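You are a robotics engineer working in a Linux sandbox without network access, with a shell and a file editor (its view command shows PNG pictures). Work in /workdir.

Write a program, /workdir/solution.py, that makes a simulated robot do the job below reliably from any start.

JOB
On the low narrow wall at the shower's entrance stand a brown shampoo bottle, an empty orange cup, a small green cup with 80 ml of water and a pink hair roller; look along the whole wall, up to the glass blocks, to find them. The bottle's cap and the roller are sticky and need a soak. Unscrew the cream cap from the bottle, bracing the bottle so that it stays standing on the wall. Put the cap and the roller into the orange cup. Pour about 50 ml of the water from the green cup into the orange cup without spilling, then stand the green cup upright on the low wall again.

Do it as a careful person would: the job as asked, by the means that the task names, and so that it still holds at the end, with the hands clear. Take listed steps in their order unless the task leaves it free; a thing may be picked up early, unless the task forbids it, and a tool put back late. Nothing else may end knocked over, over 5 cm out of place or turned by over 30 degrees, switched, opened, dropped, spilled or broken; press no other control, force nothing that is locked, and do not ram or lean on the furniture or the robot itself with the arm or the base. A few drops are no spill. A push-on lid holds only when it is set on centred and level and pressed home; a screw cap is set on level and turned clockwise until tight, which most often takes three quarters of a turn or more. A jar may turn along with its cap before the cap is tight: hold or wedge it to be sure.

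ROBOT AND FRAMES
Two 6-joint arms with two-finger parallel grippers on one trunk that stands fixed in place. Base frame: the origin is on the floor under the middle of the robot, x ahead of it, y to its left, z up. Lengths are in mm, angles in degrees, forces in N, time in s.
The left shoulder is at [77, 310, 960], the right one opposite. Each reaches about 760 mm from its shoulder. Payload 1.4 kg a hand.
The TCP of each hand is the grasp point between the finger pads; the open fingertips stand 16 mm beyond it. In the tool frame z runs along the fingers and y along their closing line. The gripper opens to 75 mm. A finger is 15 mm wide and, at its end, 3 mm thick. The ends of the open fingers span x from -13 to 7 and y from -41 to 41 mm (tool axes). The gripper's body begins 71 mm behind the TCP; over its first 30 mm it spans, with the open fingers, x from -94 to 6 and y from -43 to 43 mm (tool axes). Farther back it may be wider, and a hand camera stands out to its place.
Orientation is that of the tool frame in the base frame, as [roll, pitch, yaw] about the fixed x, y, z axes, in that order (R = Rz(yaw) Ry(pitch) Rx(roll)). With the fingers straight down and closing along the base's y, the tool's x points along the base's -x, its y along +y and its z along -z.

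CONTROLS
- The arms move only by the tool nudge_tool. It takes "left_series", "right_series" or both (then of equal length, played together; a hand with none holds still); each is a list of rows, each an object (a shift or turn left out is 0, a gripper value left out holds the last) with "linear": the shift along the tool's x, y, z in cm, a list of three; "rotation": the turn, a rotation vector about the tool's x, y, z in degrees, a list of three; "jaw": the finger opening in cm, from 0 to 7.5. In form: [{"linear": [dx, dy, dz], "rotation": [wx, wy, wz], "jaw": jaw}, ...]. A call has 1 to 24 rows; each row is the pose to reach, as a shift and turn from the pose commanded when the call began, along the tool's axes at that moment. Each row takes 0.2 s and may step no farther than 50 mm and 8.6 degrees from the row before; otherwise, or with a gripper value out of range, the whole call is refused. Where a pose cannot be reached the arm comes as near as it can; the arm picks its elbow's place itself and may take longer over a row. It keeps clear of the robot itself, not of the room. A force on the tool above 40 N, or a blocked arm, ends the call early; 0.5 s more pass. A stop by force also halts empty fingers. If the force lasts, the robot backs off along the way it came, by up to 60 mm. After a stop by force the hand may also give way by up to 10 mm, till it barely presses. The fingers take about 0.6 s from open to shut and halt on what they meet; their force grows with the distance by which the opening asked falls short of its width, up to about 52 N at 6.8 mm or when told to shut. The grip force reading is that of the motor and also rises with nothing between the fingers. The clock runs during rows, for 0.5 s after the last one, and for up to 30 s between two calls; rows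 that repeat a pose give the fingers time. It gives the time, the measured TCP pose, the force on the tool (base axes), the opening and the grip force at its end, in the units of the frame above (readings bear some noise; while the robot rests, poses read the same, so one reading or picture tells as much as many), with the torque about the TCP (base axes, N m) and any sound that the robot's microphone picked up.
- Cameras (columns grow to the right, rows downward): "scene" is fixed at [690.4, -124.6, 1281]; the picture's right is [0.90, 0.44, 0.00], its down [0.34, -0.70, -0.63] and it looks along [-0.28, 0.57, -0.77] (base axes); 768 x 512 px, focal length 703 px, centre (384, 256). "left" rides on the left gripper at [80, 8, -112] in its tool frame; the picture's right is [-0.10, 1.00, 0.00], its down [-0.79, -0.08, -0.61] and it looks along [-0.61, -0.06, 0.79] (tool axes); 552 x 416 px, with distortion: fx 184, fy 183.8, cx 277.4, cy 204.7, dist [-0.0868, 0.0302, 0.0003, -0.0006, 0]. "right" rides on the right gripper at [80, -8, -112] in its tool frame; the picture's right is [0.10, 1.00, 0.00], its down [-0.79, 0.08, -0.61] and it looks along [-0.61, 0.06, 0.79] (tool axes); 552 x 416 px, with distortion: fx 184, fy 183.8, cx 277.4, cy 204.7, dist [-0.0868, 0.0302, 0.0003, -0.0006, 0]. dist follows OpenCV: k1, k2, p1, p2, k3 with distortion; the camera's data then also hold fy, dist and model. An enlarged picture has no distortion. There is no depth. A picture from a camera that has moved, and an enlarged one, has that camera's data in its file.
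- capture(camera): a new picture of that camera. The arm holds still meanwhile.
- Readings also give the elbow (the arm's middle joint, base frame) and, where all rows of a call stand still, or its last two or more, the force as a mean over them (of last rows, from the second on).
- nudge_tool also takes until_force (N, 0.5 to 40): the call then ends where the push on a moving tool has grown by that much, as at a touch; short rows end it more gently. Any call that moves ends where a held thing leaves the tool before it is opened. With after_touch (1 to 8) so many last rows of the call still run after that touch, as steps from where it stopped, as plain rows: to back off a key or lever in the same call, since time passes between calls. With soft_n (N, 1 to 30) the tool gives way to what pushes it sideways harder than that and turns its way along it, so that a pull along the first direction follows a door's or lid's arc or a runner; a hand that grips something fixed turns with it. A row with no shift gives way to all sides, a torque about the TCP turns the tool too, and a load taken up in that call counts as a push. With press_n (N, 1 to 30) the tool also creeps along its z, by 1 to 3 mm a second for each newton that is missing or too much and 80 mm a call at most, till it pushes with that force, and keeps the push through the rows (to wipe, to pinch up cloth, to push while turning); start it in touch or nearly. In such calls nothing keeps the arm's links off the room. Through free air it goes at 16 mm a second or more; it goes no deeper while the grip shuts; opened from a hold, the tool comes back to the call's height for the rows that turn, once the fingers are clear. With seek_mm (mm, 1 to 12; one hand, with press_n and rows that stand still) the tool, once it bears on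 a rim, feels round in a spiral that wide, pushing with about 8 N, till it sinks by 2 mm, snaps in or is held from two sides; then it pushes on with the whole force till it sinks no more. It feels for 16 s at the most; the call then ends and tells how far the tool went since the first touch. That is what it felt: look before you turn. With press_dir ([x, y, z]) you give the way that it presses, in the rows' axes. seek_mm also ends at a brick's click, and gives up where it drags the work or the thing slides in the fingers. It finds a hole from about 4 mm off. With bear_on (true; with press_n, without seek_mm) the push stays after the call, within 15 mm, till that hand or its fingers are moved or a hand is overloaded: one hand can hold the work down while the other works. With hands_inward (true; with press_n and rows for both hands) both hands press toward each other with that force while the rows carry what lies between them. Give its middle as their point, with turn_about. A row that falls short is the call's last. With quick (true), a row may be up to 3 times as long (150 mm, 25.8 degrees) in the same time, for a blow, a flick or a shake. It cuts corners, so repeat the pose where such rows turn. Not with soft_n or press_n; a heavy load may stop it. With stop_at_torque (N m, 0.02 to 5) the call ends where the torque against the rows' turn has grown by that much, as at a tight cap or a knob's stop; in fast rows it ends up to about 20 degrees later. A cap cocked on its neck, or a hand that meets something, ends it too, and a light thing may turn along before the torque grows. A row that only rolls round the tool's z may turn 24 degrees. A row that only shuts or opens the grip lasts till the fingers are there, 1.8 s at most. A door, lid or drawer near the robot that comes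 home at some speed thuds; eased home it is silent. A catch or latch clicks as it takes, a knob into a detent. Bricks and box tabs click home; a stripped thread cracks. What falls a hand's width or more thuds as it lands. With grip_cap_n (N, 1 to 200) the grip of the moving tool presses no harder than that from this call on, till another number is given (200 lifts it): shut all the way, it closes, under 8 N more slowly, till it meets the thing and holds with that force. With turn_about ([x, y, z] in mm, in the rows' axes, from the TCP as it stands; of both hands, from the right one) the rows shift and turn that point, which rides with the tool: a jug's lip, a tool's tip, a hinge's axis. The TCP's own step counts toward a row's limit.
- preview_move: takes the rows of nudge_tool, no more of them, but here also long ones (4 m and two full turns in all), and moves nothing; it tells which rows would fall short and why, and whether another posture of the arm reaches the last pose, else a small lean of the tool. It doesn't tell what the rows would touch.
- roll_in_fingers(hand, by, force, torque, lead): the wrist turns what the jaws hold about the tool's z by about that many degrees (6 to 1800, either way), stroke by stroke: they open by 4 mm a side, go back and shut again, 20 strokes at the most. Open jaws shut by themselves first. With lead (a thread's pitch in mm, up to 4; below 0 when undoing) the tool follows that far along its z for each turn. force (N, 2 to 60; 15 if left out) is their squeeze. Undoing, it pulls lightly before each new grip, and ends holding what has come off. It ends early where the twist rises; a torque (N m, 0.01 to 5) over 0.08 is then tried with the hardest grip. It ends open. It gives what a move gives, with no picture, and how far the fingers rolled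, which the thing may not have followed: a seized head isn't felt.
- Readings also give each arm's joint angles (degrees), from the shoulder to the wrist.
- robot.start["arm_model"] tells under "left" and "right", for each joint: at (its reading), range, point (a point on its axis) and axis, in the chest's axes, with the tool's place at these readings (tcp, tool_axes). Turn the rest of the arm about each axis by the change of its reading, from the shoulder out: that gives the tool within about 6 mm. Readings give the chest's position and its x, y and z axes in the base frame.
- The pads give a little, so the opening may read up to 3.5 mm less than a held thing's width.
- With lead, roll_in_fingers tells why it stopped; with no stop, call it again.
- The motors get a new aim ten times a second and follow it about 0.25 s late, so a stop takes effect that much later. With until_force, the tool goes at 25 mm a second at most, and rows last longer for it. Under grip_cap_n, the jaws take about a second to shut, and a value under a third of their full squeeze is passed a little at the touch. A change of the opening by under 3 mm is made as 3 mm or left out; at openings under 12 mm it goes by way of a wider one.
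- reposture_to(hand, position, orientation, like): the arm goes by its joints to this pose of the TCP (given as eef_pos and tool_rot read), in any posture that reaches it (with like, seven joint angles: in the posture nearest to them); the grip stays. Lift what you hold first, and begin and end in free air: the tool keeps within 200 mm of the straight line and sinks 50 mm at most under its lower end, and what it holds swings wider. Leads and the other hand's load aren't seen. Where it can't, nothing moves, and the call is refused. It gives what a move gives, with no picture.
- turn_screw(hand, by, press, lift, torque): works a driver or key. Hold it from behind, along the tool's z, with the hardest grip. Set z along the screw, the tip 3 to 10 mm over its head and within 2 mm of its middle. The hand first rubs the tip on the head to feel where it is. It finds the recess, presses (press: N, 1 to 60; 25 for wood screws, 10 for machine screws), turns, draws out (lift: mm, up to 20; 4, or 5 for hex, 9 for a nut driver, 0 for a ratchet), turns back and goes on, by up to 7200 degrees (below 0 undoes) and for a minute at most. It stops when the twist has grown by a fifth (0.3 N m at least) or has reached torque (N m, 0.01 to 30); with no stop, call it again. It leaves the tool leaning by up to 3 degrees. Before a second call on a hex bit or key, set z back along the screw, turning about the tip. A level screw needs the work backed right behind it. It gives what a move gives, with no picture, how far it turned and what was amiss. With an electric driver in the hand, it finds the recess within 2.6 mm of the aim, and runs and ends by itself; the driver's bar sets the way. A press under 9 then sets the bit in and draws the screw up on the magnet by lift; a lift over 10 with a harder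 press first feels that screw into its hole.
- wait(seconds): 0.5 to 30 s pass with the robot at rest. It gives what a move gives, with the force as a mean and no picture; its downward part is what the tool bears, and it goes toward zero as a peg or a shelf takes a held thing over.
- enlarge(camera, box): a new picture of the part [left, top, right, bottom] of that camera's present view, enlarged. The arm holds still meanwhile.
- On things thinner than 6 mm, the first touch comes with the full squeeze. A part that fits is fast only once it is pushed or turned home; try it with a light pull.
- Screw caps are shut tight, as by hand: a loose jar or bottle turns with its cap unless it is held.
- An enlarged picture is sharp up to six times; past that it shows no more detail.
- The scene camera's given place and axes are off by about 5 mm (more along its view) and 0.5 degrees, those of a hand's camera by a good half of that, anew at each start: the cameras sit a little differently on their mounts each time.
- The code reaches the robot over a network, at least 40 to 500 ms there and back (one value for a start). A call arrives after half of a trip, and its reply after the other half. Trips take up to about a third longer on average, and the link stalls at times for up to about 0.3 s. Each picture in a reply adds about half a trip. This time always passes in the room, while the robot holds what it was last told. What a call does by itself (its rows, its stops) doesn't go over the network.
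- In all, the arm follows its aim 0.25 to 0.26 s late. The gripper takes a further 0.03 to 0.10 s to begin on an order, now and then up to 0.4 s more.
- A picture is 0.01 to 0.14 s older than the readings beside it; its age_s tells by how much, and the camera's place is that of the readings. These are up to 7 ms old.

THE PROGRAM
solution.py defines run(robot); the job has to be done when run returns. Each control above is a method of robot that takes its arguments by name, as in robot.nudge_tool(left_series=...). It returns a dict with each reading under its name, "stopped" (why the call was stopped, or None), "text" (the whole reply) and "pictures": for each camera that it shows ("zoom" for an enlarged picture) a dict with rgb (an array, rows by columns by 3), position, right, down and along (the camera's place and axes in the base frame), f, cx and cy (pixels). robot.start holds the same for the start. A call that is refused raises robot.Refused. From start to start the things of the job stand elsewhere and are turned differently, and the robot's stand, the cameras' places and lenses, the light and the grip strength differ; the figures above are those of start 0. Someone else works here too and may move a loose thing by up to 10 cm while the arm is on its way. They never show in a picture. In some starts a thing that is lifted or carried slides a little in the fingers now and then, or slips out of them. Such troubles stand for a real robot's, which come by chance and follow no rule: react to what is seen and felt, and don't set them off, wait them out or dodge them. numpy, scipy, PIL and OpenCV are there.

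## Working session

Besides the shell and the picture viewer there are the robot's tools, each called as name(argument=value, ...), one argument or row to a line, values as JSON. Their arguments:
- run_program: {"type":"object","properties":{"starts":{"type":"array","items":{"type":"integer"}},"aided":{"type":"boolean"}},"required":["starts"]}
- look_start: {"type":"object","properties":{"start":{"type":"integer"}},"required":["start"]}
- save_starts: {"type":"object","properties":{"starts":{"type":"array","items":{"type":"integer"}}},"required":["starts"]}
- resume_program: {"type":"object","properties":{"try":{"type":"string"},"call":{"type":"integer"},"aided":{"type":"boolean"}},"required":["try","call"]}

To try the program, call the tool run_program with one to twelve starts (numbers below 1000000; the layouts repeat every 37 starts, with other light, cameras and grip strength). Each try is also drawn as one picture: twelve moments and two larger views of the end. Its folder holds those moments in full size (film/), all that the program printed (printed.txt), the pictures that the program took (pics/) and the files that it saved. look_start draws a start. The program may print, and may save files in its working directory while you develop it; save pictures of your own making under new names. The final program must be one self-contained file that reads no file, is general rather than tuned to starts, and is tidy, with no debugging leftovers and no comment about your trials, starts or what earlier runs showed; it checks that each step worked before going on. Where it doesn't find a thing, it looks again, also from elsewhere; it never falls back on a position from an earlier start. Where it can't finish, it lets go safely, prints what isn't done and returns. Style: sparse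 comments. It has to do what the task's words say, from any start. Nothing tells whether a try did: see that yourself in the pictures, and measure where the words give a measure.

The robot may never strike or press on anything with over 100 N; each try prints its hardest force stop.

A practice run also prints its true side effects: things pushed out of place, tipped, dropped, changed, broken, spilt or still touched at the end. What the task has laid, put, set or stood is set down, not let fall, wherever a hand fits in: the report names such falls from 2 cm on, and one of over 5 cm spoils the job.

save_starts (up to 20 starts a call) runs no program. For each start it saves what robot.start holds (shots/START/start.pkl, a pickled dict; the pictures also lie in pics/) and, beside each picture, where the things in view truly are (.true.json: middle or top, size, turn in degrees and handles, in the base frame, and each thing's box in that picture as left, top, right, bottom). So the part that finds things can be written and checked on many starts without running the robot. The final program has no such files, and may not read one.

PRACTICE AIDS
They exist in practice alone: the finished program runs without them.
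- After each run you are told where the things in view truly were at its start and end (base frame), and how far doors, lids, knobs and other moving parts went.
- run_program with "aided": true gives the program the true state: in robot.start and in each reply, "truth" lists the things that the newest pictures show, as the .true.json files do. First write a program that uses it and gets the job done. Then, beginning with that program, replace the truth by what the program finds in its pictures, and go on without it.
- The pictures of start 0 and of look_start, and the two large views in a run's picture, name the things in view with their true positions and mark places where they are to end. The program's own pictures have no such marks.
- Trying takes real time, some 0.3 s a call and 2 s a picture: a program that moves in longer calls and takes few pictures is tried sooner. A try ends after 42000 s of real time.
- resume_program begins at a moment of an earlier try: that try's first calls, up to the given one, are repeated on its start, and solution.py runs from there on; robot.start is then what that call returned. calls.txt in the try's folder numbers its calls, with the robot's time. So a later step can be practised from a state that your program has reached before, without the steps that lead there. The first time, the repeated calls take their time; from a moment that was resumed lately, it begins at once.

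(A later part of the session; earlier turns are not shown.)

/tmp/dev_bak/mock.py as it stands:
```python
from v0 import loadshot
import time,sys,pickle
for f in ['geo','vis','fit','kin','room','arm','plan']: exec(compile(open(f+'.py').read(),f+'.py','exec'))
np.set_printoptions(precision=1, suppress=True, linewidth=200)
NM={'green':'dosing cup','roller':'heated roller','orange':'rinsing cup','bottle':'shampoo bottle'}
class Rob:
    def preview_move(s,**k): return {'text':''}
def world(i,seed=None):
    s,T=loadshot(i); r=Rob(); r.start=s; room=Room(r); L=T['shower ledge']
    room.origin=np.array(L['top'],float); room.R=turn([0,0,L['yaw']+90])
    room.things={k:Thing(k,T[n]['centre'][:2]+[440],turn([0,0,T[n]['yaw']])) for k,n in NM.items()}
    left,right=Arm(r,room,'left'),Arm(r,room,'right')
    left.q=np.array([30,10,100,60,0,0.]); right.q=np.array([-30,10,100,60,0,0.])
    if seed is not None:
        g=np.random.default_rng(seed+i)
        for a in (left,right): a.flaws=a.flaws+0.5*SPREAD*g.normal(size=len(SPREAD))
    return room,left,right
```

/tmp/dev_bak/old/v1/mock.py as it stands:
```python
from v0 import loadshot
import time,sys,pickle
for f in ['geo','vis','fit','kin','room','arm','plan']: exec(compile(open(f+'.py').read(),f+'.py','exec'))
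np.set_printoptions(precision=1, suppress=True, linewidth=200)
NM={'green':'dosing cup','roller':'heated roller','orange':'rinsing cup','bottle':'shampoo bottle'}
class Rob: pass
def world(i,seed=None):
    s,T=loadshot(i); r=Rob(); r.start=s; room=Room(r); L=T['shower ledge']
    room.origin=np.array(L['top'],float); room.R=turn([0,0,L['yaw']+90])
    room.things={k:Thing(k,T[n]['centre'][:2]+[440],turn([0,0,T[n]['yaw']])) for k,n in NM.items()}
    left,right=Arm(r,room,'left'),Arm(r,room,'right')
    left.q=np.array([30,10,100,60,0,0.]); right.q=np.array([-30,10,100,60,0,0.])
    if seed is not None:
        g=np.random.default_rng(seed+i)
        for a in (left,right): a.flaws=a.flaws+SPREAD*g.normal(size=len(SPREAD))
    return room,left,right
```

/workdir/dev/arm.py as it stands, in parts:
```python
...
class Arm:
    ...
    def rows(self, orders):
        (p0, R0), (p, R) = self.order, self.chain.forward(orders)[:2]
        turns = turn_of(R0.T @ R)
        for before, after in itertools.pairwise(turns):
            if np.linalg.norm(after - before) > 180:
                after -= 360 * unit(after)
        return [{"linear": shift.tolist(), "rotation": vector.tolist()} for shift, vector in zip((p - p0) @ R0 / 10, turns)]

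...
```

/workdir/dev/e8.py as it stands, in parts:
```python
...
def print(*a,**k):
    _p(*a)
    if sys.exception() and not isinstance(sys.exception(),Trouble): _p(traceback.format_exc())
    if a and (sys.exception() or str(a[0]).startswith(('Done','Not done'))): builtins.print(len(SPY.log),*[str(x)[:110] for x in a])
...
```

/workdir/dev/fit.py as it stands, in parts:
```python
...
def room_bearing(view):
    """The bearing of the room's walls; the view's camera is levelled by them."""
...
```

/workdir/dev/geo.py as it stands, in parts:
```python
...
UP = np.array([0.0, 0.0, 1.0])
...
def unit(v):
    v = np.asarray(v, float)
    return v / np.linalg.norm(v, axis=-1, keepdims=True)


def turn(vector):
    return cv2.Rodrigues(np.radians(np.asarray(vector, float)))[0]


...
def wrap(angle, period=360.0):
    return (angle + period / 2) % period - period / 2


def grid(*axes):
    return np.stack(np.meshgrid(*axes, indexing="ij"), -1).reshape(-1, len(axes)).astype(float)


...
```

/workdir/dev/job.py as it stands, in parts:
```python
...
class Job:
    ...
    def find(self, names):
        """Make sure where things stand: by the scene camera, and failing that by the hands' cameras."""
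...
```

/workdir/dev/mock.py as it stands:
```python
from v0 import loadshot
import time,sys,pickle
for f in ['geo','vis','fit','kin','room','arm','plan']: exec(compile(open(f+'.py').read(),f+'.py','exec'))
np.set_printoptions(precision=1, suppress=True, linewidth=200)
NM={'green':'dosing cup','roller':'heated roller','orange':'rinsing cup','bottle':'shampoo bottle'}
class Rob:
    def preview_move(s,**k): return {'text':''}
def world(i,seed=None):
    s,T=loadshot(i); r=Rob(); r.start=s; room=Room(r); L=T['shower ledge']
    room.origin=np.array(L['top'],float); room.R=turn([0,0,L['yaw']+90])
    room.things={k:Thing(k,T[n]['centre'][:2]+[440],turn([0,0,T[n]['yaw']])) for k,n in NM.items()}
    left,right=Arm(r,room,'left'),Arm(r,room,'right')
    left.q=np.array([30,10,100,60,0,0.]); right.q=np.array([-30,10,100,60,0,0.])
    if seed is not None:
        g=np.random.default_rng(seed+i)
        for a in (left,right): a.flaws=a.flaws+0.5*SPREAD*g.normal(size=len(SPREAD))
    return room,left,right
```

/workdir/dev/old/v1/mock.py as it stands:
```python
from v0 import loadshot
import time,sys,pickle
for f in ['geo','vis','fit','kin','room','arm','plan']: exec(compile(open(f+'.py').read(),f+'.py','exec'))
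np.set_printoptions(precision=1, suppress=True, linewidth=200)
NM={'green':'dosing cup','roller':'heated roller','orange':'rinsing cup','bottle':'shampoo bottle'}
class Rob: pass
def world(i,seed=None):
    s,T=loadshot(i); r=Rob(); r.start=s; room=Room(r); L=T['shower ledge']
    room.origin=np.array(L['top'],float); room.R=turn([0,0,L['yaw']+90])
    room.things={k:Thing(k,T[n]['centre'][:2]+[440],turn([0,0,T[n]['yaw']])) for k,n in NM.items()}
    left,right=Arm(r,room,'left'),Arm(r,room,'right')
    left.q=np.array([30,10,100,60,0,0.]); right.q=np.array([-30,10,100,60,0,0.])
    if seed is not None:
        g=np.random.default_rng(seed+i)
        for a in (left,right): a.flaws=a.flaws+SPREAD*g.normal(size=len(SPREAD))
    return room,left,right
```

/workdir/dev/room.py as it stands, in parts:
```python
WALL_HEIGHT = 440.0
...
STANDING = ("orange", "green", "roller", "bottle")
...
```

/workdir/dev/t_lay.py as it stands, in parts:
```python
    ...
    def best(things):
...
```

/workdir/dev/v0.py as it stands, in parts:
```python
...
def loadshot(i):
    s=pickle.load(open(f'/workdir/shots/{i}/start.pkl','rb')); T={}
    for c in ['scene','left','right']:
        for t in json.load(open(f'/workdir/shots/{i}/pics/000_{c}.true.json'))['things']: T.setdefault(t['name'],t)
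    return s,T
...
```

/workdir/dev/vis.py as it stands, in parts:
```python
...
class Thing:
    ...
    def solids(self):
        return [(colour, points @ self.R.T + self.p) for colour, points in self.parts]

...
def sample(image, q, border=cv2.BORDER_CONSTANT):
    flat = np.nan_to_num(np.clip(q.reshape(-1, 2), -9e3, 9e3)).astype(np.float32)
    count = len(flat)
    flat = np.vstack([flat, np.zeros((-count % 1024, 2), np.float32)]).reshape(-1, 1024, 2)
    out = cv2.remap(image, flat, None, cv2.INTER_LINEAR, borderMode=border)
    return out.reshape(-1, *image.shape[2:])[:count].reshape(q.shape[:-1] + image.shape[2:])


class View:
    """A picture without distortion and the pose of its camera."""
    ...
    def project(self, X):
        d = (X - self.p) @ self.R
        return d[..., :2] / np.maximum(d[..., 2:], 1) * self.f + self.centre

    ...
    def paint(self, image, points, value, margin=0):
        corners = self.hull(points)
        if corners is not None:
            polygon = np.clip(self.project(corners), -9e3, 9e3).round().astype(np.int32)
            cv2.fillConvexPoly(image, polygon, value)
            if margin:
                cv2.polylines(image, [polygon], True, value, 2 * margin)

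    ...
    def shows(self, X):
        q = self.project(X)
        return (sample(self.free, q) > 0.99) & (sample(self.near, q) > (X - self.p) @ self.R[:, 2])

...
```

View /tmp/p.png

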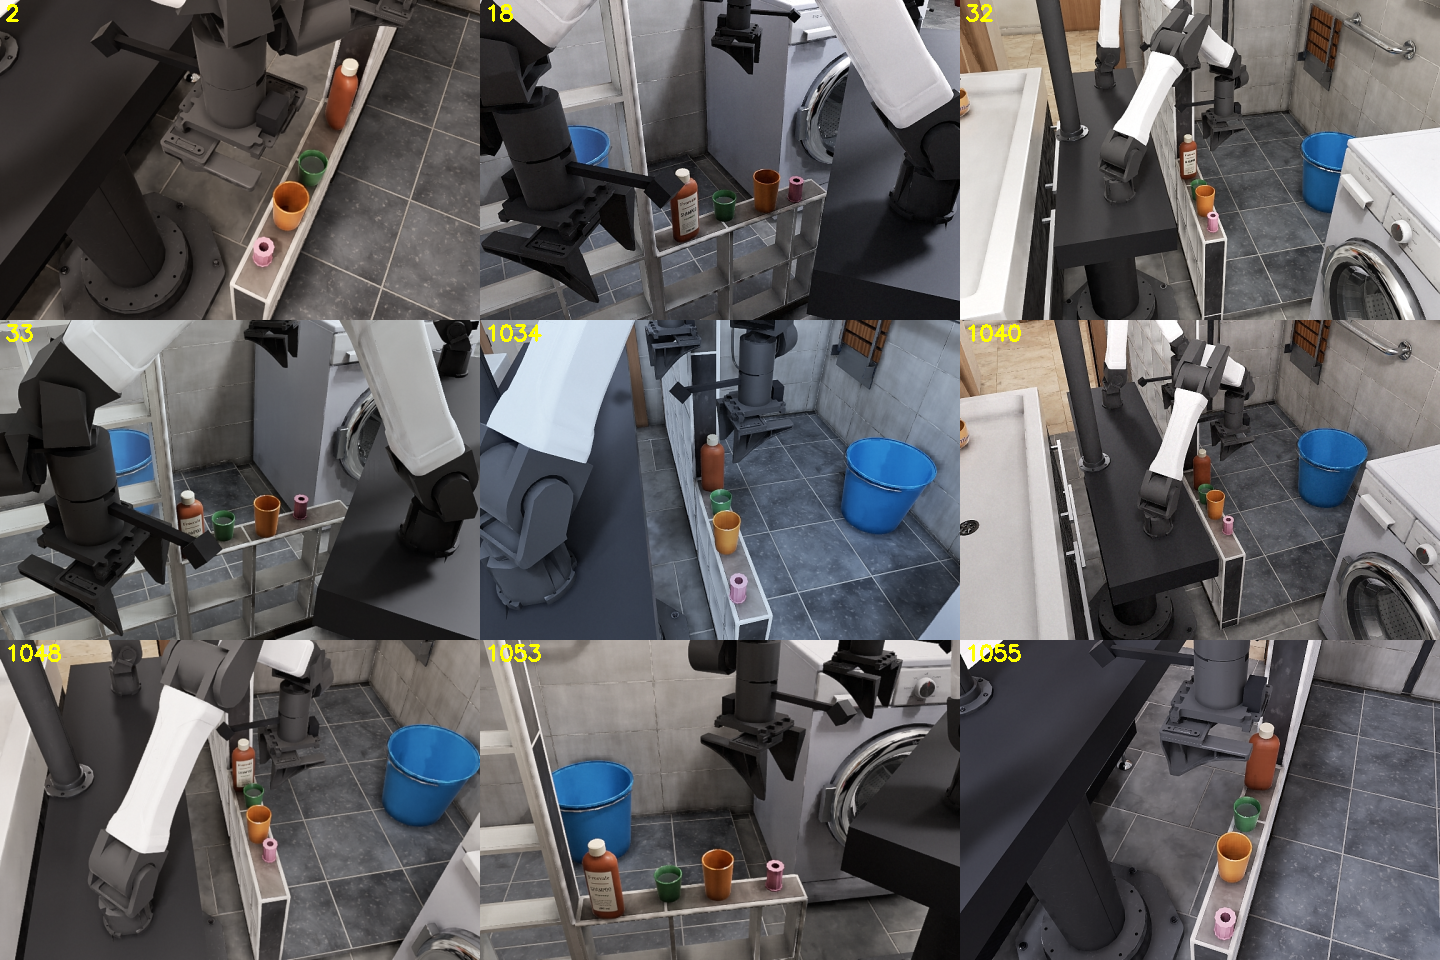

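```bash
cd /workdir/dev; cat > t_wall4.py <<'E'
from mock import *
import glob
ids=sorted(int(d.split('/')[-1]) for d in glob.glob('/workdir/shots/*'))
k,n=int(sys.argv[1]),int(sys.argv[2])
out={}
for i in ids[k::n]:
    s,T=loadshot(i); view=View(s['pictures']['scene']); L=T['shower ledge']; t=time.process_time()
    heading=room_bearing(view)
    spots = grid(np.arange(180, 820, 6), np.arange(-500, 700, 6), [WALL_HEIGHT])
    found=[]
    for name in STANDING:
        th=find(view, Thing(name, UP), spots, found)
        if th: found.append(th)
    E={th.name:th.p[:2]-T[NM[th.name]]['centre'][:2] for th in found if NM[th.name] in T}
    m=np.median(list(E.values()),0)
    bad=[k for k in E if np.abs(E[k]-m).max()>8]
    if bad or len(found)<4: print(i,'missing',set(STANDING)-{t.name for t in found},'bad',{k:E[k] for k in bad},f'{time.process_time()-t:.1f}s',flush=True)
    out[i]=(view.R,heading,[(th.name,th.p,th.R) for th in found],np.array(L['top'])+np.r_[m,0],L['yaw']+90)
pickle.dump(out,open(f'/tmp/wall{k}.pkl','wb'))
E
export OMP_NUM_THREADS=1; (python3 t_wall4.py 0 2 > /tmp/w0 & python3 t_wall4.py 1 2 > /tmp/w1; wait); cat /tmp/w0 /tmp/w1 | sort -n
```

```text
33 missing {'bottle'} bad {} 0.4s
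```

```bash
cd /workdir/dev; cat > t_wall5.py <<'E'
from mock import *
D={**pickle.load(open('/tmp/wall0.pkl','rb')),**pickle.load(open('/tmp/wall1.pkl','rb'))}
def load(i):
    s,T=loadshot(i); view=View(s['pictures']['scene']); view.R,heading,F,O,yaw=D[i]
    found=[Thing(*f) for f in F]
    for thing in found:
        for _, points in thing.solids(): view.paint(view.free, points, 0, 2)
    heading=yaw+wrap(heading-yaw,90)
    return view,found,O,turn(heading*UP)
if __name__=='__main__':
    # mean rectified pictures of the wall's faces
    acc={}
    for i in sorted(D):
        view,found,O,R=load(i); e=(view.p-O)@R
        faces={'top':(grid(np.arange(-300,301,1),np.arange(-60,61,1),[0]),True,(601,121)),
               'front':(grid(np.arange(-300,401,1),[40],np.arange(300,-251,-1)),e[1]>100,(701,551)),
               'back':(grid(np.arange(-300,401,1),[-40],np.arange(300,-251,-1)),e[1]<-100,(701,551)),
               'post':(grid([245],np.arange(-60,61,1),np.arange(300,-251,-1)),e[0]<100,(121,551)),
               'end':(grid([-255],np.arange(-60,61,1),np.arange(300,-251,-1)),e[0]<-350,(121,551))}
        for k,(X,ok,sh) in faces.items():
            if ok:
                X=O+X@R.T; g=np.log(sample(view.rgb,view.project(X)).min(-1)+10); w=view.shows(X)
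                g=g-np.median(g[w]) if w.any() else g
                a=acc.setdefault(k,[0,0,0]); a[0]=a[0]+(g*w).reshape(sh).T; a[1]=a[1]+w.reshape(sh).T; a[2]+=1
    im={k:np.clip(128+110*a[0]/np.maximum(a[1],1),0,255).astype(np.uint8) for k,a in acc.items()}; print({k:a[2] for k,a in acc.items()})
    row=np.hstack([im[k] for k in('front','back','post','end')]); top=np.zeros((121,row.shape[1]),np.uint8); top[:,:601]=im['top']
    cv2.imwrite('/tmp/p.png',np.vstack([top,row])); pickle.dump(im,open('/tmp/faces.pkl','wb'))
E
python3 t_wall5.py
```

```text
{'top': 120, 'back': 106, 'post': 90, 'end': 25, 'front': 10}
```

View /tmp/p.png

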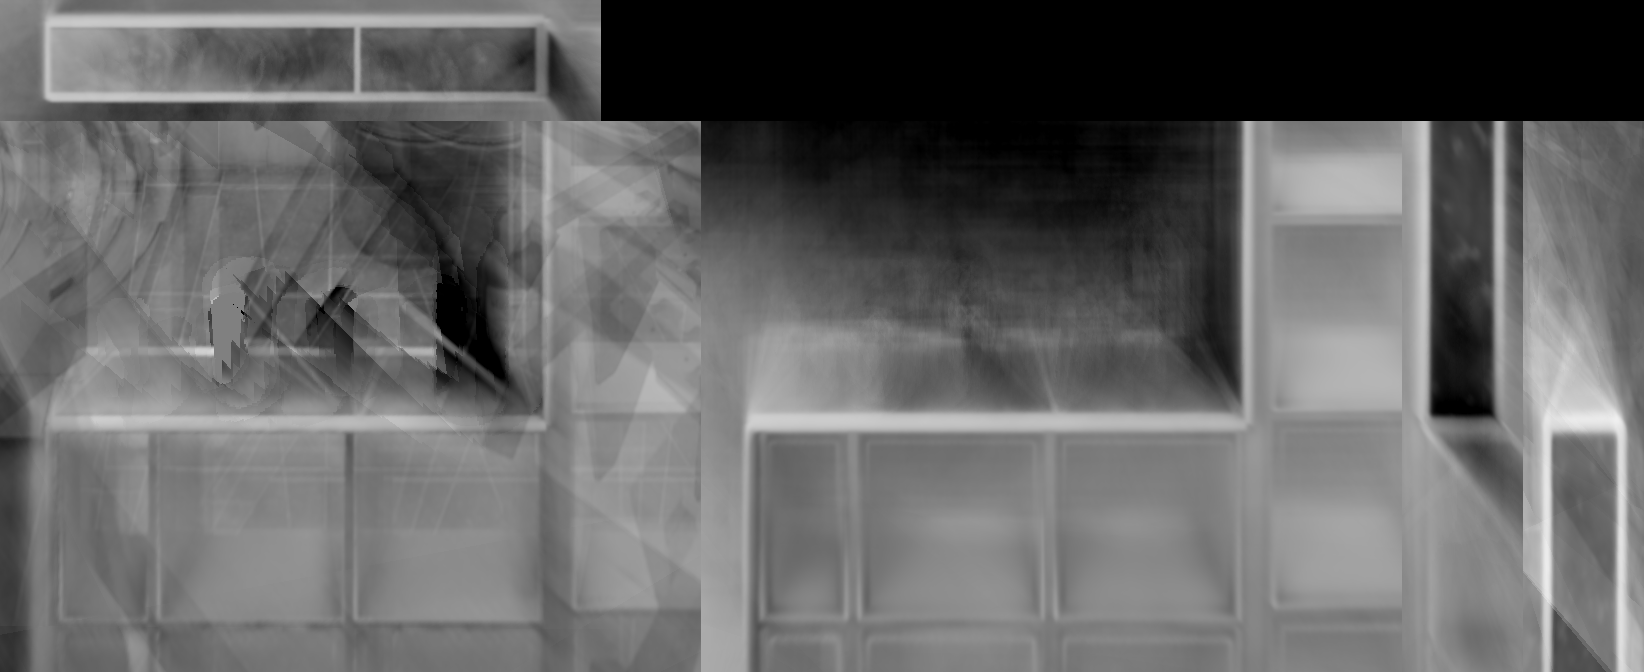

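```bash
cd /workdir/dev; cat > t_wall6.py <<'E'
from t_wall5 import *
# Ends of the white bars that frame the wall, and the way to the dark tile beside each.
def bars():
    B=[]
    for s in (-1,1):
        B+=[((-245,33*s,0),(235,33*s,0),(0,-s,0),40), ((245,33*s,15),(245,33*s,300),(0,-s,0),20), ((-255,33*s,-15),(-255,33*s,-200),(0,-s,0),15)]
    B+=[((u,-27,0),(u,27,0),(s,0,0),n) for u,s,n in((-249,1,14),(53,-1,10),(59,1,10),(235,-1,14))]
    return B
def frame_score(view,R,middles,mode):
    shade=np.log(view.rgb.min(2)+10); shade[view.free<1]=np.nan
    e=(view.p-middles.mean(0))@R; total=0
    sv=np.sign(e[1])
    B=bars()
    if mode>=1: B+=[((243,40*sv,15),(243,40*sv,300),(-1,0,0),20),((-255,40*sv,-15),(-255,40*sv,-200),(-1,0,0),12)]
    for a,b,d,n in B:
        if d[1] and a[2]>0 and e[0]>200 or d[1] and a[2]<0 and e[0]>-300: continue
        X=middles[:,None]+np.linspace(a,b,n)@R.T; d=R@d
        side=unit(np.cross(R@np.subtract(b,a),X.mean((0,1))-view.p)); side*=np.sign(side@d)
        rise=sample(shade,view.project(X-3*side),cv2.BORDER_REPLICATE)-sample(shade,view.project(X+3*side),cv2.BORDER_REPLICATE)
        total=total+np.nan_to_num(np.tanh(4*rise)).sum(1)
    return total/200
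mode=int(sys.argv[1]); res=[]
for i in sorted(D):
    view,found,O,R0=load(i); t=time.process_time(); best=[]
    for quarter in range(4):
        R=turn(90*quarter*UP)@R0; L=np.array([t.p for t in found])@R
        lo,hi=L.max(0)-[228,40,0],L.min(0)+[242,40,0]
        if (lo[:2]>hi[:2]).any(): continue
        M=grid(np.arange(lo[0],hi[0],2),np.arange(lo[1],hi[1],2),[440])@R.T
        sc=frame_score(view,R,M,mode); good=(np.linalg.norm(M-O,axis=1)<10)&(quarter==0)
        if good.any(): k=np.argmax(sc-9*~good); true=sc[k],((M[k]-O)@R)[:2]
        k=np.argmax(sc-9*good); best.append((sc[k],quarter,((M[k]-O)@R0)[:2]))
    b=max(best,key=lambda b:b[0]); res.append((true[0]-b[0],i,true,b))
res.sort(key=lambda r:r[0])
for r in res[:10]: print(f'{r[0]:.2f}',r[1],f'true {r[2][0]:.2f}',r[2][1],f'false {r[3][0]:.2f}',*r[3][1:])
E=np.array([r[2][1] for r in res]); print('median margin',np.median([r[0] for r in res]),'err',E.mean(0),E.std(0),np.abs(E).max(0),'min true',min(r[2][0] for r in res),time.process_time()-t)
E
export OMP_NUM_THREADS=1; (python3 t_wall6.py 0 > /tmp/w0 & python3 t_wall6.py 1 > /tmp/w1; wait); cat /tmp/w0 /tmp/w1
```

```text
-0.08 18 true 0.33 [1.1 5.6] false 0.41 2 [-12.6   4.6]
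-0.03 1054 true 0.37 [-1.2 -2.1] false 0.40 0 [10.8 -2.1]
-0.03 1000 true 0.18 [ 2.  -2.2] false 0.21 2 [-15.4  -2.2]
-0.02 21 true 0.35 [ 1.6 -3. ] false 0.37 2 [-11.3  -2.8]
-0.01 1017 true 0.28 [ 2.5 -0.6] false 0.30 2 [28.5 -1.2]
-0.01 1015 true 0.28 [ 1.8 -4.6] false 0.29 2 [-15.3  -4.2]
-0.00 1019 true 0.28 [ 2.5 -3.1] false 0.28 2 [-13.9  -2.9]
-0.00 6 true 0.36 [ 1.  -3.9] false 0.36 2 [-13.2  -2.1]
0.00 20 true 0.31 [ 1.5 -3.1] false 0.31 2 [-12.7  -4.8]
0.00 1009 true 0.35 [ 0.6 -2.9] false 0.35 2 [-13.   -1.8]
median margin 0.19509803 err [ 0.1 -1.5] [1.5 2. ] [4.7 5.6] min true 0.17939034 0.14951119199999852
-0.11 1000 true 0.16 [-0.  -2.2] false 0.28 0 [48.  -2.2]
-0.08 18 true 0.38 [1.1 3.6] false 0.47 2 [-12.6   4.6]
-0.05 1019 true 0.26 [ 2.5 -1.1] false 0.30 0 [16.5 -1.1]
-0.04 11 true 0.25 [ 2.3 -2.9] false 0.29 0 [16.3 -0.9]
-0.04 1026 true 0.21 [ 2.4 -0.6] false 0.25 0 [18.4  1.4]
-0.03 20 true 0.29 [ 1.5 -3.1] false 0.32 0 [17.5 -3.1]
-0.03 1069 true 0.38 [2.8 2.7] false 0.41 2 [113.9   4.6]
-0.02 1015 true 0.28 [-0.2 -4.6] false 0.31 0 [15.8 -2.6]
-0.01 1001 true 0.24 [4.9 0.7] false 0.24 0 [42.9 -1.3]
-0.01 1047 true 0.34 [ 0.7 -3.1] false 0.34 0 [16.7 -3.1]
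median margin 0.22033198 err [-0.5 -1. ] [1.7 2.3] [6.6 5.4] min true 0.1642027 0.17615642299999834
```

```bash
cd /workdir/dev; cat > t_wall7.py <<'E'
from t_wall5 import *
np.set_printoptions(precision=2)
# edge response across each candidate bar; sv = side of the camera
offs=np.arange(-12,13,2); acc={}
for i in sorted(D):
    view,found,O,R=load(i); shade=np.log(view.rgb.min(2)+10); shade[view.free<1]=np.nan
    e=(view.p-O)@R; s=np.sign(e[1])
    B={'near':((-245,36*s,0),(235,36*s,0),(0,s,0),1),'far':((-245,-36*s,0),(235,-36*s,0),(0,-s,0),1),
       'end':((-252,-27,0),(-252,27,0),(1,0,0),1),'joint':((56,-27,0),(56,27,0),(1,0,0),1),'foot':((240,-27,0),(240,27,0),(1,0,0),1),
       'postnear':((245,36*s,15),(245,36*s,300),(-1,-s,0),e[0]<200),'postfar':((245,-36*s,15),(245,-36*s,300),(-1,-s,0),e[0]<200),
       'postnearB':((245,36*s,15),(245,36*s,300),(-1,0,0),e[0]>200),
       'endnear':((-253,37*s,-15),(-253,37*s,-200),(-1,0,0),e[0]>-300),'endnearB':((-253,37*s,-15),(-253,37*s,-200),(0,-s,0),e[0]<-300),
       'endfar':((-253,-37*s,-15),(-253,-37*s,-200),(0,-s,0),e[0]<-300),'lower':((-245,40*s,-6),(235,40*s,-6),(0,0,-1),1)}
    for k,(a,b,d,ok) in B.items():
        if not ok: continue
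        X=O+np.linspace(a,b,40)@R.T; side=unit(np.cross(R@np.subtract(b,a),X.mean(0)-view.p)); side*=np.sign(side@R@d)
        f=lambda o:sample(shade,view.project(X+o*side),cv2.BORDER_REPLICATE)
        r=[np.nan_to_num(np.tanh(4*(f(o-2)-f(o+2)))).mean() for o in offs]
        rid=[np.nan_to_num(np.tanh(6*np.minimum(f(0)-f(w),f(0)-f(-w)))).mean() for w in (5,7,10)]
        acc.setdefault(k,[]).append(r+rid)
print(offs)
for k,a in acc.items(): a=np.array(a); print(k.ljust(9),len(a),a.mean(0)[:-3],a.mean(0)[-3:],np.percentile(a[:,-2],10).round(2))
E
python3 t_wall7.py
```

```text
[-12 -10  -8  -6  -4  -2   0   2   4   6   8  10  12]
near      120 [-0.14 -0.15 -0.11 -0.09 -0.64 -0.82 -0.66 -0.26  0.13  0.66  0.84  0.68  0.24] [-0.21  0.21  0.64] -0.11
far       120 [-0.05 -0.04 -0.03 -0.25 -0.37 -0.34 -0.03  0.29  0.38  0.33  0.06 -0.01 -0.  ] [0.34 0.35 0.34] 0.2
end       120 [ 0.01 -0.08 -0.25 -0.48 -0.63 -0.4   0.19  0.59  0.4   0.12  0.05  0.09  0.1 ] [0.48 0.61 0.67] 0.1
joint     120 [-0.04 -0.03 -0.   -0.03 -0.29 -0.35 -0.19  0.21  0.32  0.21  0.03 -0.01 -0.02] [0.25 0.28 0.26] 0.0
foot      120 [ 0.08  0.14 -0.01 -0.41 -0.58 -0.34  0.05  0.2   0.38  0.52  0.39  0.   -0.26] [0.19 0.41 0.41] -0.26
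postnear  96 [-0.03 -0.36 -0.64 -0.66 -0.42  0.09  0.64  0.88  0.71  0.31  0.07  0.05  0.06] [0.07 0.32 0.55] -0.91
postfar   96 [-0.01 -0.01 -0.01 -0.33 -0.62 -0.65 -0.26  0.44  0.61  0.43  0.12  0.04  0.04] [0.5  0.54 0.54] 0.14
endnear   91 [-0.    0.08  0.06 -0.02 -0.15 -0.36 -0.5  -0.4  -0.09  0.07  0.09 -0.01 -0.04] [-0.41 -0.27 -0.29] -1.0
lower     120 [-0.15 -0.74 -0.83 -0.55 -0.17  0.23  0.74  0.86  0.62  0.1   0.04  0.02 -0.  ] [-0.23  0.03  0.78] -0.37
endnearB  29 [-0.05  0.01 -0.05 -0.22 -0.27 -0.2  -0.    0.24  0.33  0.32  0.08  0.   -0.  ] [0.27 0.31 0.3 ] 0.0
endfar    29 [ 0.02  0.07 -0.01 -0.15 -0.29 -0.39 -0.27  0.14  0.5   0.47  0.23  0.03 -0.01] [0.18 0.33 0.32] -0.08
postnearB 24 [ 0.24 -0.02 -0.33 -0.52 -0.61 -0.42  0.18  0.52  0.51  0.24  0.05  0.06  0.01] [0.41 0.49 0.52] -0.14
```

```bash
cd /workdir/dev; cat > t_wall8.py <<'E'
from t_wall5 import *
def ridge(view,shade,R,middles,a,b,w,n=12):
    X=middles[:,None]+np.linspace(a,b,n)@R.T
    side=w*unit(np.cross(R@np.subtract(b,a),X.mean((0,1))-view.p))
    l,c,r=(sample(shade,view.project(X+k*side),cv2.BORDER_REPLICATE) for k in(-1,0,1))
    return np.nan_to_num(np.tanh(6*(c-np.maximum(l,r)))).mean(1)
def feats(view,R,M):
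    shade=np.log(view.rgb.min(2)+10); shade[view.free<1]=np.nan
    e=(view.p-M.mean(0))@R; s=np.sign(e[1]); f=lambda *a:ridge(view,shade,R,M,*a)
    return np.array([f((-250,39*s,-2),(240,39*s,-2),10,24),f((-250,-36*s,0),(240,-36*s,0),7,24),
      f((-252,-27,0),(-252,27,0),8),f((56,-27,0),(56,27,0),6),f((241,-27,0),(241,27,0),9),
      f((246,38*s,15),(246,38*s,250),9),f((245,-36*s,15),(245,-36*s,250),7)*(e[0]<200),
      f((-250,39*s,-2),(-210,39*s,-2),10),f((-305,39*s,-2),(-265,39*s,-2),10),
      f((200,39*s,-2),(240,39*s,-2),10),f((255,39*s,-2),(295,39*s,-2),10),
      f((-253,37*s,-15),(-253,37*s,-200),7)*(e[0]<-300),f((-253,-37*s,-15),(-253,-37*s,-200),7)*(e[0]<-300)]).T
out={}
for i in sorted(D)[int(sys.argv[1])::2]:
    view,found,O,R0=load(i); rows=[]
    for quarter in range(4):
        R=turn(90*quarter*UP)@R0; L=np.array([t.p for t in found])@R
        lo,hi=L.max(0)-[228,40,0],L.min(0)+[242,40,0]
        if (lo[:2]>hi[:2]).any(): continue
        M=grid(np.arange(lo[0],hi[0],2),np.arange(lo[1],hi[1],2),[440])@R.T
        rows.append(np.c_[np.full(len(M),quarter),((M-O)@R0)[:,:2],feats(view,R,M)])
    out[i]=np.vstack(rows)
pickle.dump(out,open(f'/tmp/feat{sys.argv[1]}.pkl','wb'))
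E
export OMP_NUM_THREADS=1; (python3 t_wall8.py 0 & python3 t_wall8.py 1; wait); cat > t_wall9.py <<'E'
import pickle,numpy as np
np.set_printoptions(precision=2,suppress=True,linewidth=200)
F={**pickle.load(open('/tmp/feat0.pkl','rb')),**pickle.load(open('/tmp/feat1.pkl','rb'))}
def ev(w,floor,show=False):
    res=[]
    for i,A in F.items():
        sc=np.maximum(A[:,3:],floor)@w; good=(A[:,0]==0)&(np.hypot(A[:,1],A[:,2])<9)
        k,j=np.argmax(sc-99*~good),np.argmax(sc-99*good); res.append((sc[k]-sc[j],i,sc[k],*A[k,1:3],*A[j,:3]))
    res=np.array(sorted(res))
    print(w,floor,'worst',res[:6,0],'median',np.median(res[:,0]).round(2),'err',res[:,3:5].mean(0),res[:,3:5].std(0),np.abs(res[:,3:5]).max(0),'min',res[:,2].min().round(2))
    if show: print(res[:8])
for floor in -1,0:
    ev(np.array([1,1,1,1,1,1,1,0,0,0,0,0,0.]),floor)
    ev(np.array([2,2,1,1,1,1,1,0,0,0,0,0,0.]),floor)
    ev(np.array([2,2,1,1,1,1,1,0,0,0,0,1,1.]),floor)
    ev(np.array([2,2,1,1,1,1,1,.5,-.5,.5,-.5,0,0.]),floor,floor==0)
E
python3 t_wall9.py
```

```text
[1. 1. 1. 1. 1. 1. 1. 0. 0. 0. 0. 0. 0.] -1 worst [-0.19 -0.06 -0.02  0.21  0.22  0.34] median 1.95 err [-0.36 -0.47] [1.47 1.86] [4.89 4.26] min 0.74
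[2. 2. 1. 1. 1. 1. 1. 0. 0. 0. 0. 0. 0.] -1 worst [-0.03  0.02  0.03  0.21  0.22  0.34] median 2.0 err [-0.31 -0.54] [1.47 1.75] [4.89 4.26] min 1.29
[2. 2. 1. 1. 1. 1. 1. 0. 0. 0. 0. 1. 1.] -1 worst [-0.03  0.02  0.21  0.22  0.36  0.43] median 2.16 err [-0.4 -0.5] [1.59 1.79] [4.89 4.26] min 1.29
[ 2.   2.   1.   1.   1.   1.   1.   0.5 -0.5  0.5 -0.5  0.   0. ] -1 worst [0.06 0.08 0.14 0.2  0.2  0.23] median 2.02 err [-0.35 -0.9 ] [1.61 1.68] [6.03 4.26] min 2.31
[1. 1. 1. 1. 1. 1. 1. 0. 0. 0. 0. 0. 0.] 0 worst [-0.15  0.02  0.02  0.17  0.22  0.26] median 1.46 err [-0.35 -0.54] [1.39 1.85] [4.6  4.26] min 1.19
[2. 2. 1. 1. 1. 1. 1. 0. 0. 0. 0. 0. 0.] 0 worst [-0.07 -0.02  0.01  0.21  0.21  0.26] median 1.6 err [-0.21 -0.6 ] [1.62 1.73] [8.89 4.26] min 1.82
[2. 2. 1. 1. 1. 1. 1. 0. 0. 0. 0. 1. 1.] 0 worst [-0.29 -0.07 -0.02  0.21  0.22  0.23] median 1.7 err [-0.35 -0.57] [1.73 1.73] [8.89 4.26] min 1.82
[ 2.   2.   1.   1.   1.   1.   1.   0.5 -0.5  0.5 -0.5  0.   0. ] 0 worst [-0.04 -0.01  0.07  0.1   0.16  0.21] median 1.61 err [-0.23 -0.5 ] [1.53 1.76] [6.03 4.26] min 2.59
[[  -0.04   20.      3.28    1.49   -1.13    0.     21.49   -3.13]
 [  -0.01 1077.      2.66   -0.57    3.86    2.    -11.86    3.39]
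 [   0.07 1014.      5.35   -1.11   -3.07    0.      8.89   -3.07]
 [   0.1  1019.      3.04    0.47   -3.05    0.     26.47   -1.05]
 [   0.16 1000.      2.59   -6.03   -0.23    2.     -9.43   -0.18]
 [   0.21 1017.      4.16    0.54   -0.56    2.     -7.45    0.75]
 [   0.27 1040.      4.3    -0.99    1.6     2.    -11.42    1.07]
 [   0.31 1034.      3.23    2.03    2.84    2.     -7.83    2.19]]
```

```bash
cd /workdir/dev; python3 - <<'E'
import cv2,numpy as np
ids=[20,1077,1014,1019,1000,1017]
ims=[cv2.putText(cv2.resize(cv2.imread(f'/workdir/shots/{i}/pics/000_scene.png'),(540,360),interpolation=cv2.INTER_AREA),str(i),(5,20),0,.7,(0,255,255),2) for i in ids]
cv2.imwrite('/tmp/p.png',np.vstack([np.hstack(ims[k:k+3]) for k in (0,3)]))
import pickle
np.set_printoptions(precision=2,suppress=True,linewidth=200)
F={**pickle.load(open('/tmp/feat0.pkl','rb')),**pickle.load(open('/tmp/feat1.pkl','rb'))}
w=np.array([2,2,1,1,1,1,1,.5,-.5,.5,-.5,0,0.])
for i in ids:
    A=F[i]; sc=A[:,3:]@w; good=(A[:,0]==0)&(np.hypot(A[:,1],A[:,2])<9); print(i,A[np.argmax(sc-99*~good)],'\n    ',A[np.argmax(sc-99*good)])
E
```

```text
20 [ 0.    1.49 -1.13  0.77  0.13  0.45  0.25 -0.23  0.25 -0.    0.95 -0.1   0.08 -0.53 -0.   -0.  ] 
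     [ 0.   21.49 -3.13  0.69  0.14 -0.31  0.    0.48  0.7  -0.    0.99  0.01 -0.22 -0.54 -0.    0.  ]
1077 [ 0.   -0.57  3.86  0.19  0.44  0.93  0.    0.    0.   -0.2   0.93 -0.08  0.    0.   -0.01  0.24] 
     [  2.   -11.86  -0.61   0.16   0.42   0.    -0.04   0.96  -0.01  -0.     0.     0.     0.85   0.15  -0.     0.  ]
1014 [ 0.    4.89 -3.07  0.86  0.39  0.2  -0.08  0.29  0.12  0.93  0.94 -0.29  0.83 -0.72 -0.   -0.  ] 
     [ 2.   -3.84 -1.44  0.79  0.39  0.87  0.   -0.05 -0.1  -0.04  0.84 -0.7   0.95 -0.29 -0.   -0.  ]
1019 [ 0.    0.47 -3.05  0.76  0.1   0.49  0.23 -0.22  0.25 -0.    0.66 -0.08  0.01 -0.09 -0.   -0.  ] 
     [ 0.   28.47 -3.05  0.75  0.06 -0.1   0.    0.65  0.03 -0.    1.   -0.    0.01  0.   -0.   -0.  ]
1000 [ 0.   -6.03  1.77  0.7   0.01 -0.15 -0.15 -0.07  0.14 -0.    0.73 -0.1   0.92 -0.49 -0.    0.  ] 
     [ 2.   -9.43 -0.18  0.71 -0.07 -0.14 -0.03  0.13 -0.11 -0.2   0.96 -0.41  0.81 -0.1  -0.61 -0.13]
1017 [ 0.   -3.46 -2.56  0.88  0.17 -0.21  0.    0.16  0.98 -0.    0.59 -0.08  0.98 -0.57 -0.   -0.  ] 
     [ 2.   -7.45  2.75  0.89  0.2  -0.73  0.    0.84 -0.32 -0.12  0.94 -0.47  0.91 -0.19 -0.06 -0.18]
```

View /tmp/p.png

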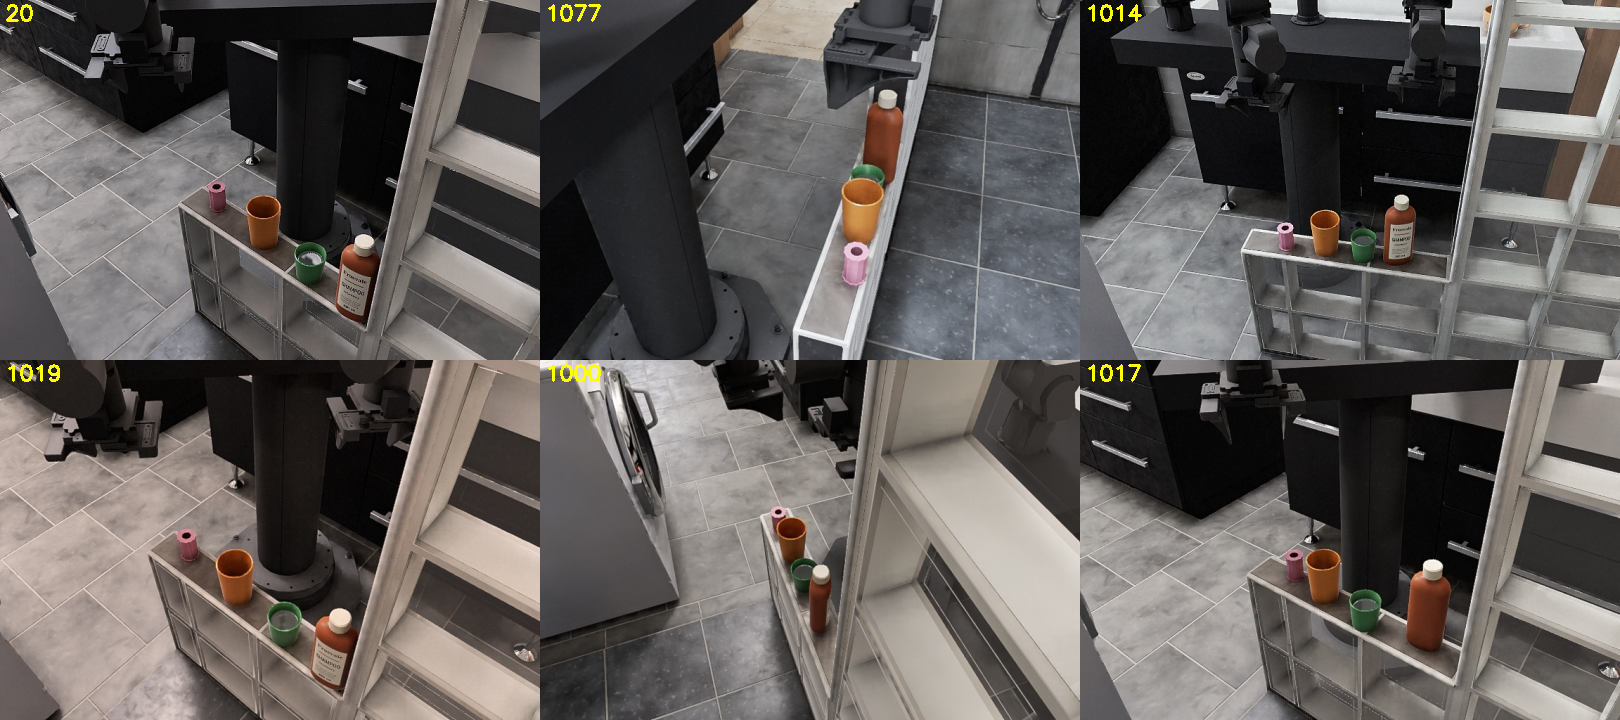

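```bash
cd /workdir/dev; cat > t_wall8.py <<'E'
from t_wall5 import *
def resp(view,shade,R,middles,a,b,w,way=None,n=12):
    X=middles[:,None]+np.linspace(a,b,n)@R.T
    side=w*unit(np.cross(R@np.subtract(b,a),X.mean((0,1))-view.p))
    l,c,r=(sample(shade,view.project(X+k*side),cv2.BORDER_REPLICATE) for k in(-1,0,1))
    if way is None: return np.nan_to_num(np.tanh(6*(c-np.maximum(l,r)))).mean(1)
    return np.nan_to_num(np.tanh(4*(r-l)*np.sign(side@R@way))).mean(1)
def feats(view,R,M):
    shade=np.log(view.rgb.min(2)+10); shade[view.free<1]=np.nan
    e=(view.p-M.mean(0))@R; s=np.sign(e[1]); f=lambda *a,**k:resp(view,shade,R,M,*a,**k)
    X,Y,Z=np.eye(3); cross=lambda u,w,way=None:f((u,-27,0),(u,27,0),w,way)
    return np.array([
      f((-245,33*s,0),(235,33*s,0),2,s*Y,n=30),f((-245,-33*s,0),(235,-33*s,0),2,-s*Y,n=30),f((-245,40*s,-10),(235,40*s,-10),2,Z,n=30), #0-2
      cross(-249,2,-X),cross(-256,2,X),cross(53,2,X),cross(59,2,-X),cross(235,2,X), #3-7
      f((242,36*s,15),(242,36*s,250),2,X+s*Y*(e[0]<200)),f((243,-33*s,15),(243,-33*s,250),2,-s*Y)*(e[0]<200), #8,9
      f((-256,40*s,-15),(-256,40*s,-200),2,X),f((-250,40*s,-15),(-250,40*s,-200),2,-X), #10,11
      cross(-252,8),cross(56,6),cross(241,9),f((246,38*s,15),(246,38*s,250),9),f((245,-36*s,15),(245,-36*s,250),7)*(e[0]<200), #12-16
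      f((-245,33*s,0),(-215,33*s,0),2,s*Y),f((-295,33*s,0),(-265,33*s,0),2,s*Y),f((-245,40*s,-10),(-215,40*s,-10),2,Z),f((-295,40*s,-10),(-265,40*s,-10),2,Z), #17-20
      f((205,40*s,-10),(235,40*s,-10),2,Z),f((255,40*s,-10),(285,40*s,-10),2,Z), #21,22
      f((-150,40*s,-20),(-150,40*s,-180),6),f((50,40*s,-20),(50,40*s,-180),6),
      ]).T
out={}
for i in sorted(D)[int(sys.argv[1])::2]:
    view,found,O,R=load(i)
    L=np.array([t.p for t in found])@R
    lo,hi=L.max(0)-[228,40,0],L.min(0)+[242,40,0]
    M=grid(np.arange(lo[0],hi[0],1.5),np.arange(lo[1],hi[1],1.5),[440])@R.T
    out[i]=np.c_[np.zeros(len(M)),((M-O)@R)[:,:2],feats(view,R,M)].astype(np.float32)
pickle.dump(out,open(f'/tmp/feat{sys.argv[1]}.pkl','wb'))
E
export OMP_NUM_THREADS=1; (python3 t_wall8.py 0 & python3 t_wall8.py 1; wait); cat > t_wall9.py <<'E'
import pickle,numpy as np
np.set_printoptions(precision=2,suppress=True,linewidth=200)
F={**pickle.load(open('/tmp/feat0.pkl','rb')),**pickle.load(open('/tmp/feat1.pkl','rb'))}
def ev(W,show=True):
    w=np.zeros(25)
    for k,x in W.items(): w[k]=x
    res=[]
    for i,A in F.items():
        sc=A[:,3:]@w; good=(np.hypot(A[:,1],A[:,2])<9)
        k,j=np.argmax(sc-99*~good),np.argmax(sc-99*good); res.append((sc[k]-sc[j],i,sc[k],*A[k,1:3],*A[j,:3]))
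    res=np.array(sorted(res))
    if show: print(W,'\n   worst',res[:5,0],res[:5,1].astype(int),'median',np.median(res[:,0]).round(2),'err',res[:,3:5].mean(0),res[:,3:5].std(0),np.abs(res[:,3:5]).max(0),'min',res[:,2].min().round(2))
    return res[:8,0].mean()/np.sqrt((w[3:]**2).sum())
print(np.mean([A[np.argmin(np.hypot(A[:,1],A[:,2]+1)),3:] for A in F.values()],0))
W={0:3,1:3,3:1,5:1,6:1,7:1}; ev(W)
for _ in range(7):
    best=max(((ev({**W,k:x},False),k,x) for k in range(2,25) if k not in W for x in(1,-1)))
    W[best[1]]=best[2]; print(round(best[0],2),end=' '); ev(W)
E
python3 t_wall9.py
```

```text
[ 0.81  0.36  0.82  0.53  0.63  0.35  0.29  0.57  0.72  0.28 -0.08  0.49  0.63  0.27  0.41  0.72  0.34  0.74  0.03  0.81 -0.04  0.67 -0.05 -0.31 -0.16]
{0: 3, 1: 3, 3: 1, 5: 1, 6: 1, 7: 1} 
   worst [-0.4   0.18  0.41  0.42  0.46] [1077 1000   39 1034 1011] median 1.41 err [-0.1  -1.04] [1.54 1.34] [4.69 4.05] min 2.52
0.33 {0: 3, 1: 3, 3: 1, 5: 1, 6: 1, 7: 1, 12: 1} 
   worst [0.1  0.42 0.49 0.74 0.78] [1077 1000 1019 1054   39] median 2.3 err [-0.32 -1.  ] [1.4 1.3] [4.31 3.76] min 2.68
0.43 {0: 3, 1: 3, 3: 1, 5: 1, 6: 1, 7: 1, 12: 1, 11: 1} 
   worst [0.23 0.35 0.74 1.29 1.39] [1077 1000   39 1043 1011] median 2.76 err [-0.33 -1.1 ] [1.36 1.29] [4.31 3.76] min 3.22
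0.47 {0: 3, 1: 3, 3: 1, 5: 1, 6: 1, 7: 1, 12: 1, 11: 1, 2: 1} 
   worst [0.37 0.78 0.82 1.29 1.3 ] [1000   39 1077 1043 1019] median 2.83 err [-0.37 -0.76] [1.3  1.01] [4.31 3.76] min 4.08
0.49 {0: 3, 1: 3, 3: 1, 5: 1, 6: 1, 7: 1, 12: 1, 11: 1, 2: 1, 9: 1} 
   worst [0.37 0.93 1.01 1.3  1.52] [1000 1077   39 1019 1025] median 3.17 err [-0.05 -1.06] [1.44 1.12] [4.31 4.1 ] min 4.1
0.53 {0: 3, 1: 3, 3: 1, 5: 1, 6: 1, 7: 1, 12: 1, 11: 1, 2: 1, 9: 1, 4: 1} 
   worst [0.6  0.88 1.23 1.27 1.5 ] [1000   32 1019 1077   39] median 3.89 err [-0.22 -1.06] [1.5  1.14] [5.15 3.76] min 4.27
0.55 {0: 3, 1: 3, 3: 1, 5: 1, 6: 1, 7: 1, 12: 1, 11: 1, 2: 1, 9: 1, 4: 1, 13: 1} 
   worst [0.82 1.05 1.32 1.5  1.54] [1000   32 1077   39 1019] median 4.19 err [-0.18 -1.1 ] [1.49 1.12] [5.15 3.76] min 4.29
0.56 {0: 3, 1: 3, 3: 1, 5: 1, 6: 1, 7: 1, 12: 1, 11: 1, 2: 1, 9: 1, 4: 1, 13: 1, 10: -1} 
   worst [0.98 1.14 1.38 1.5  2.2 ] [1000   32 1077   39 1054] median 4.4 err [ 0.12 -0.9 ] [1.54 1.05] [5.15 2.87] min 5.05
```

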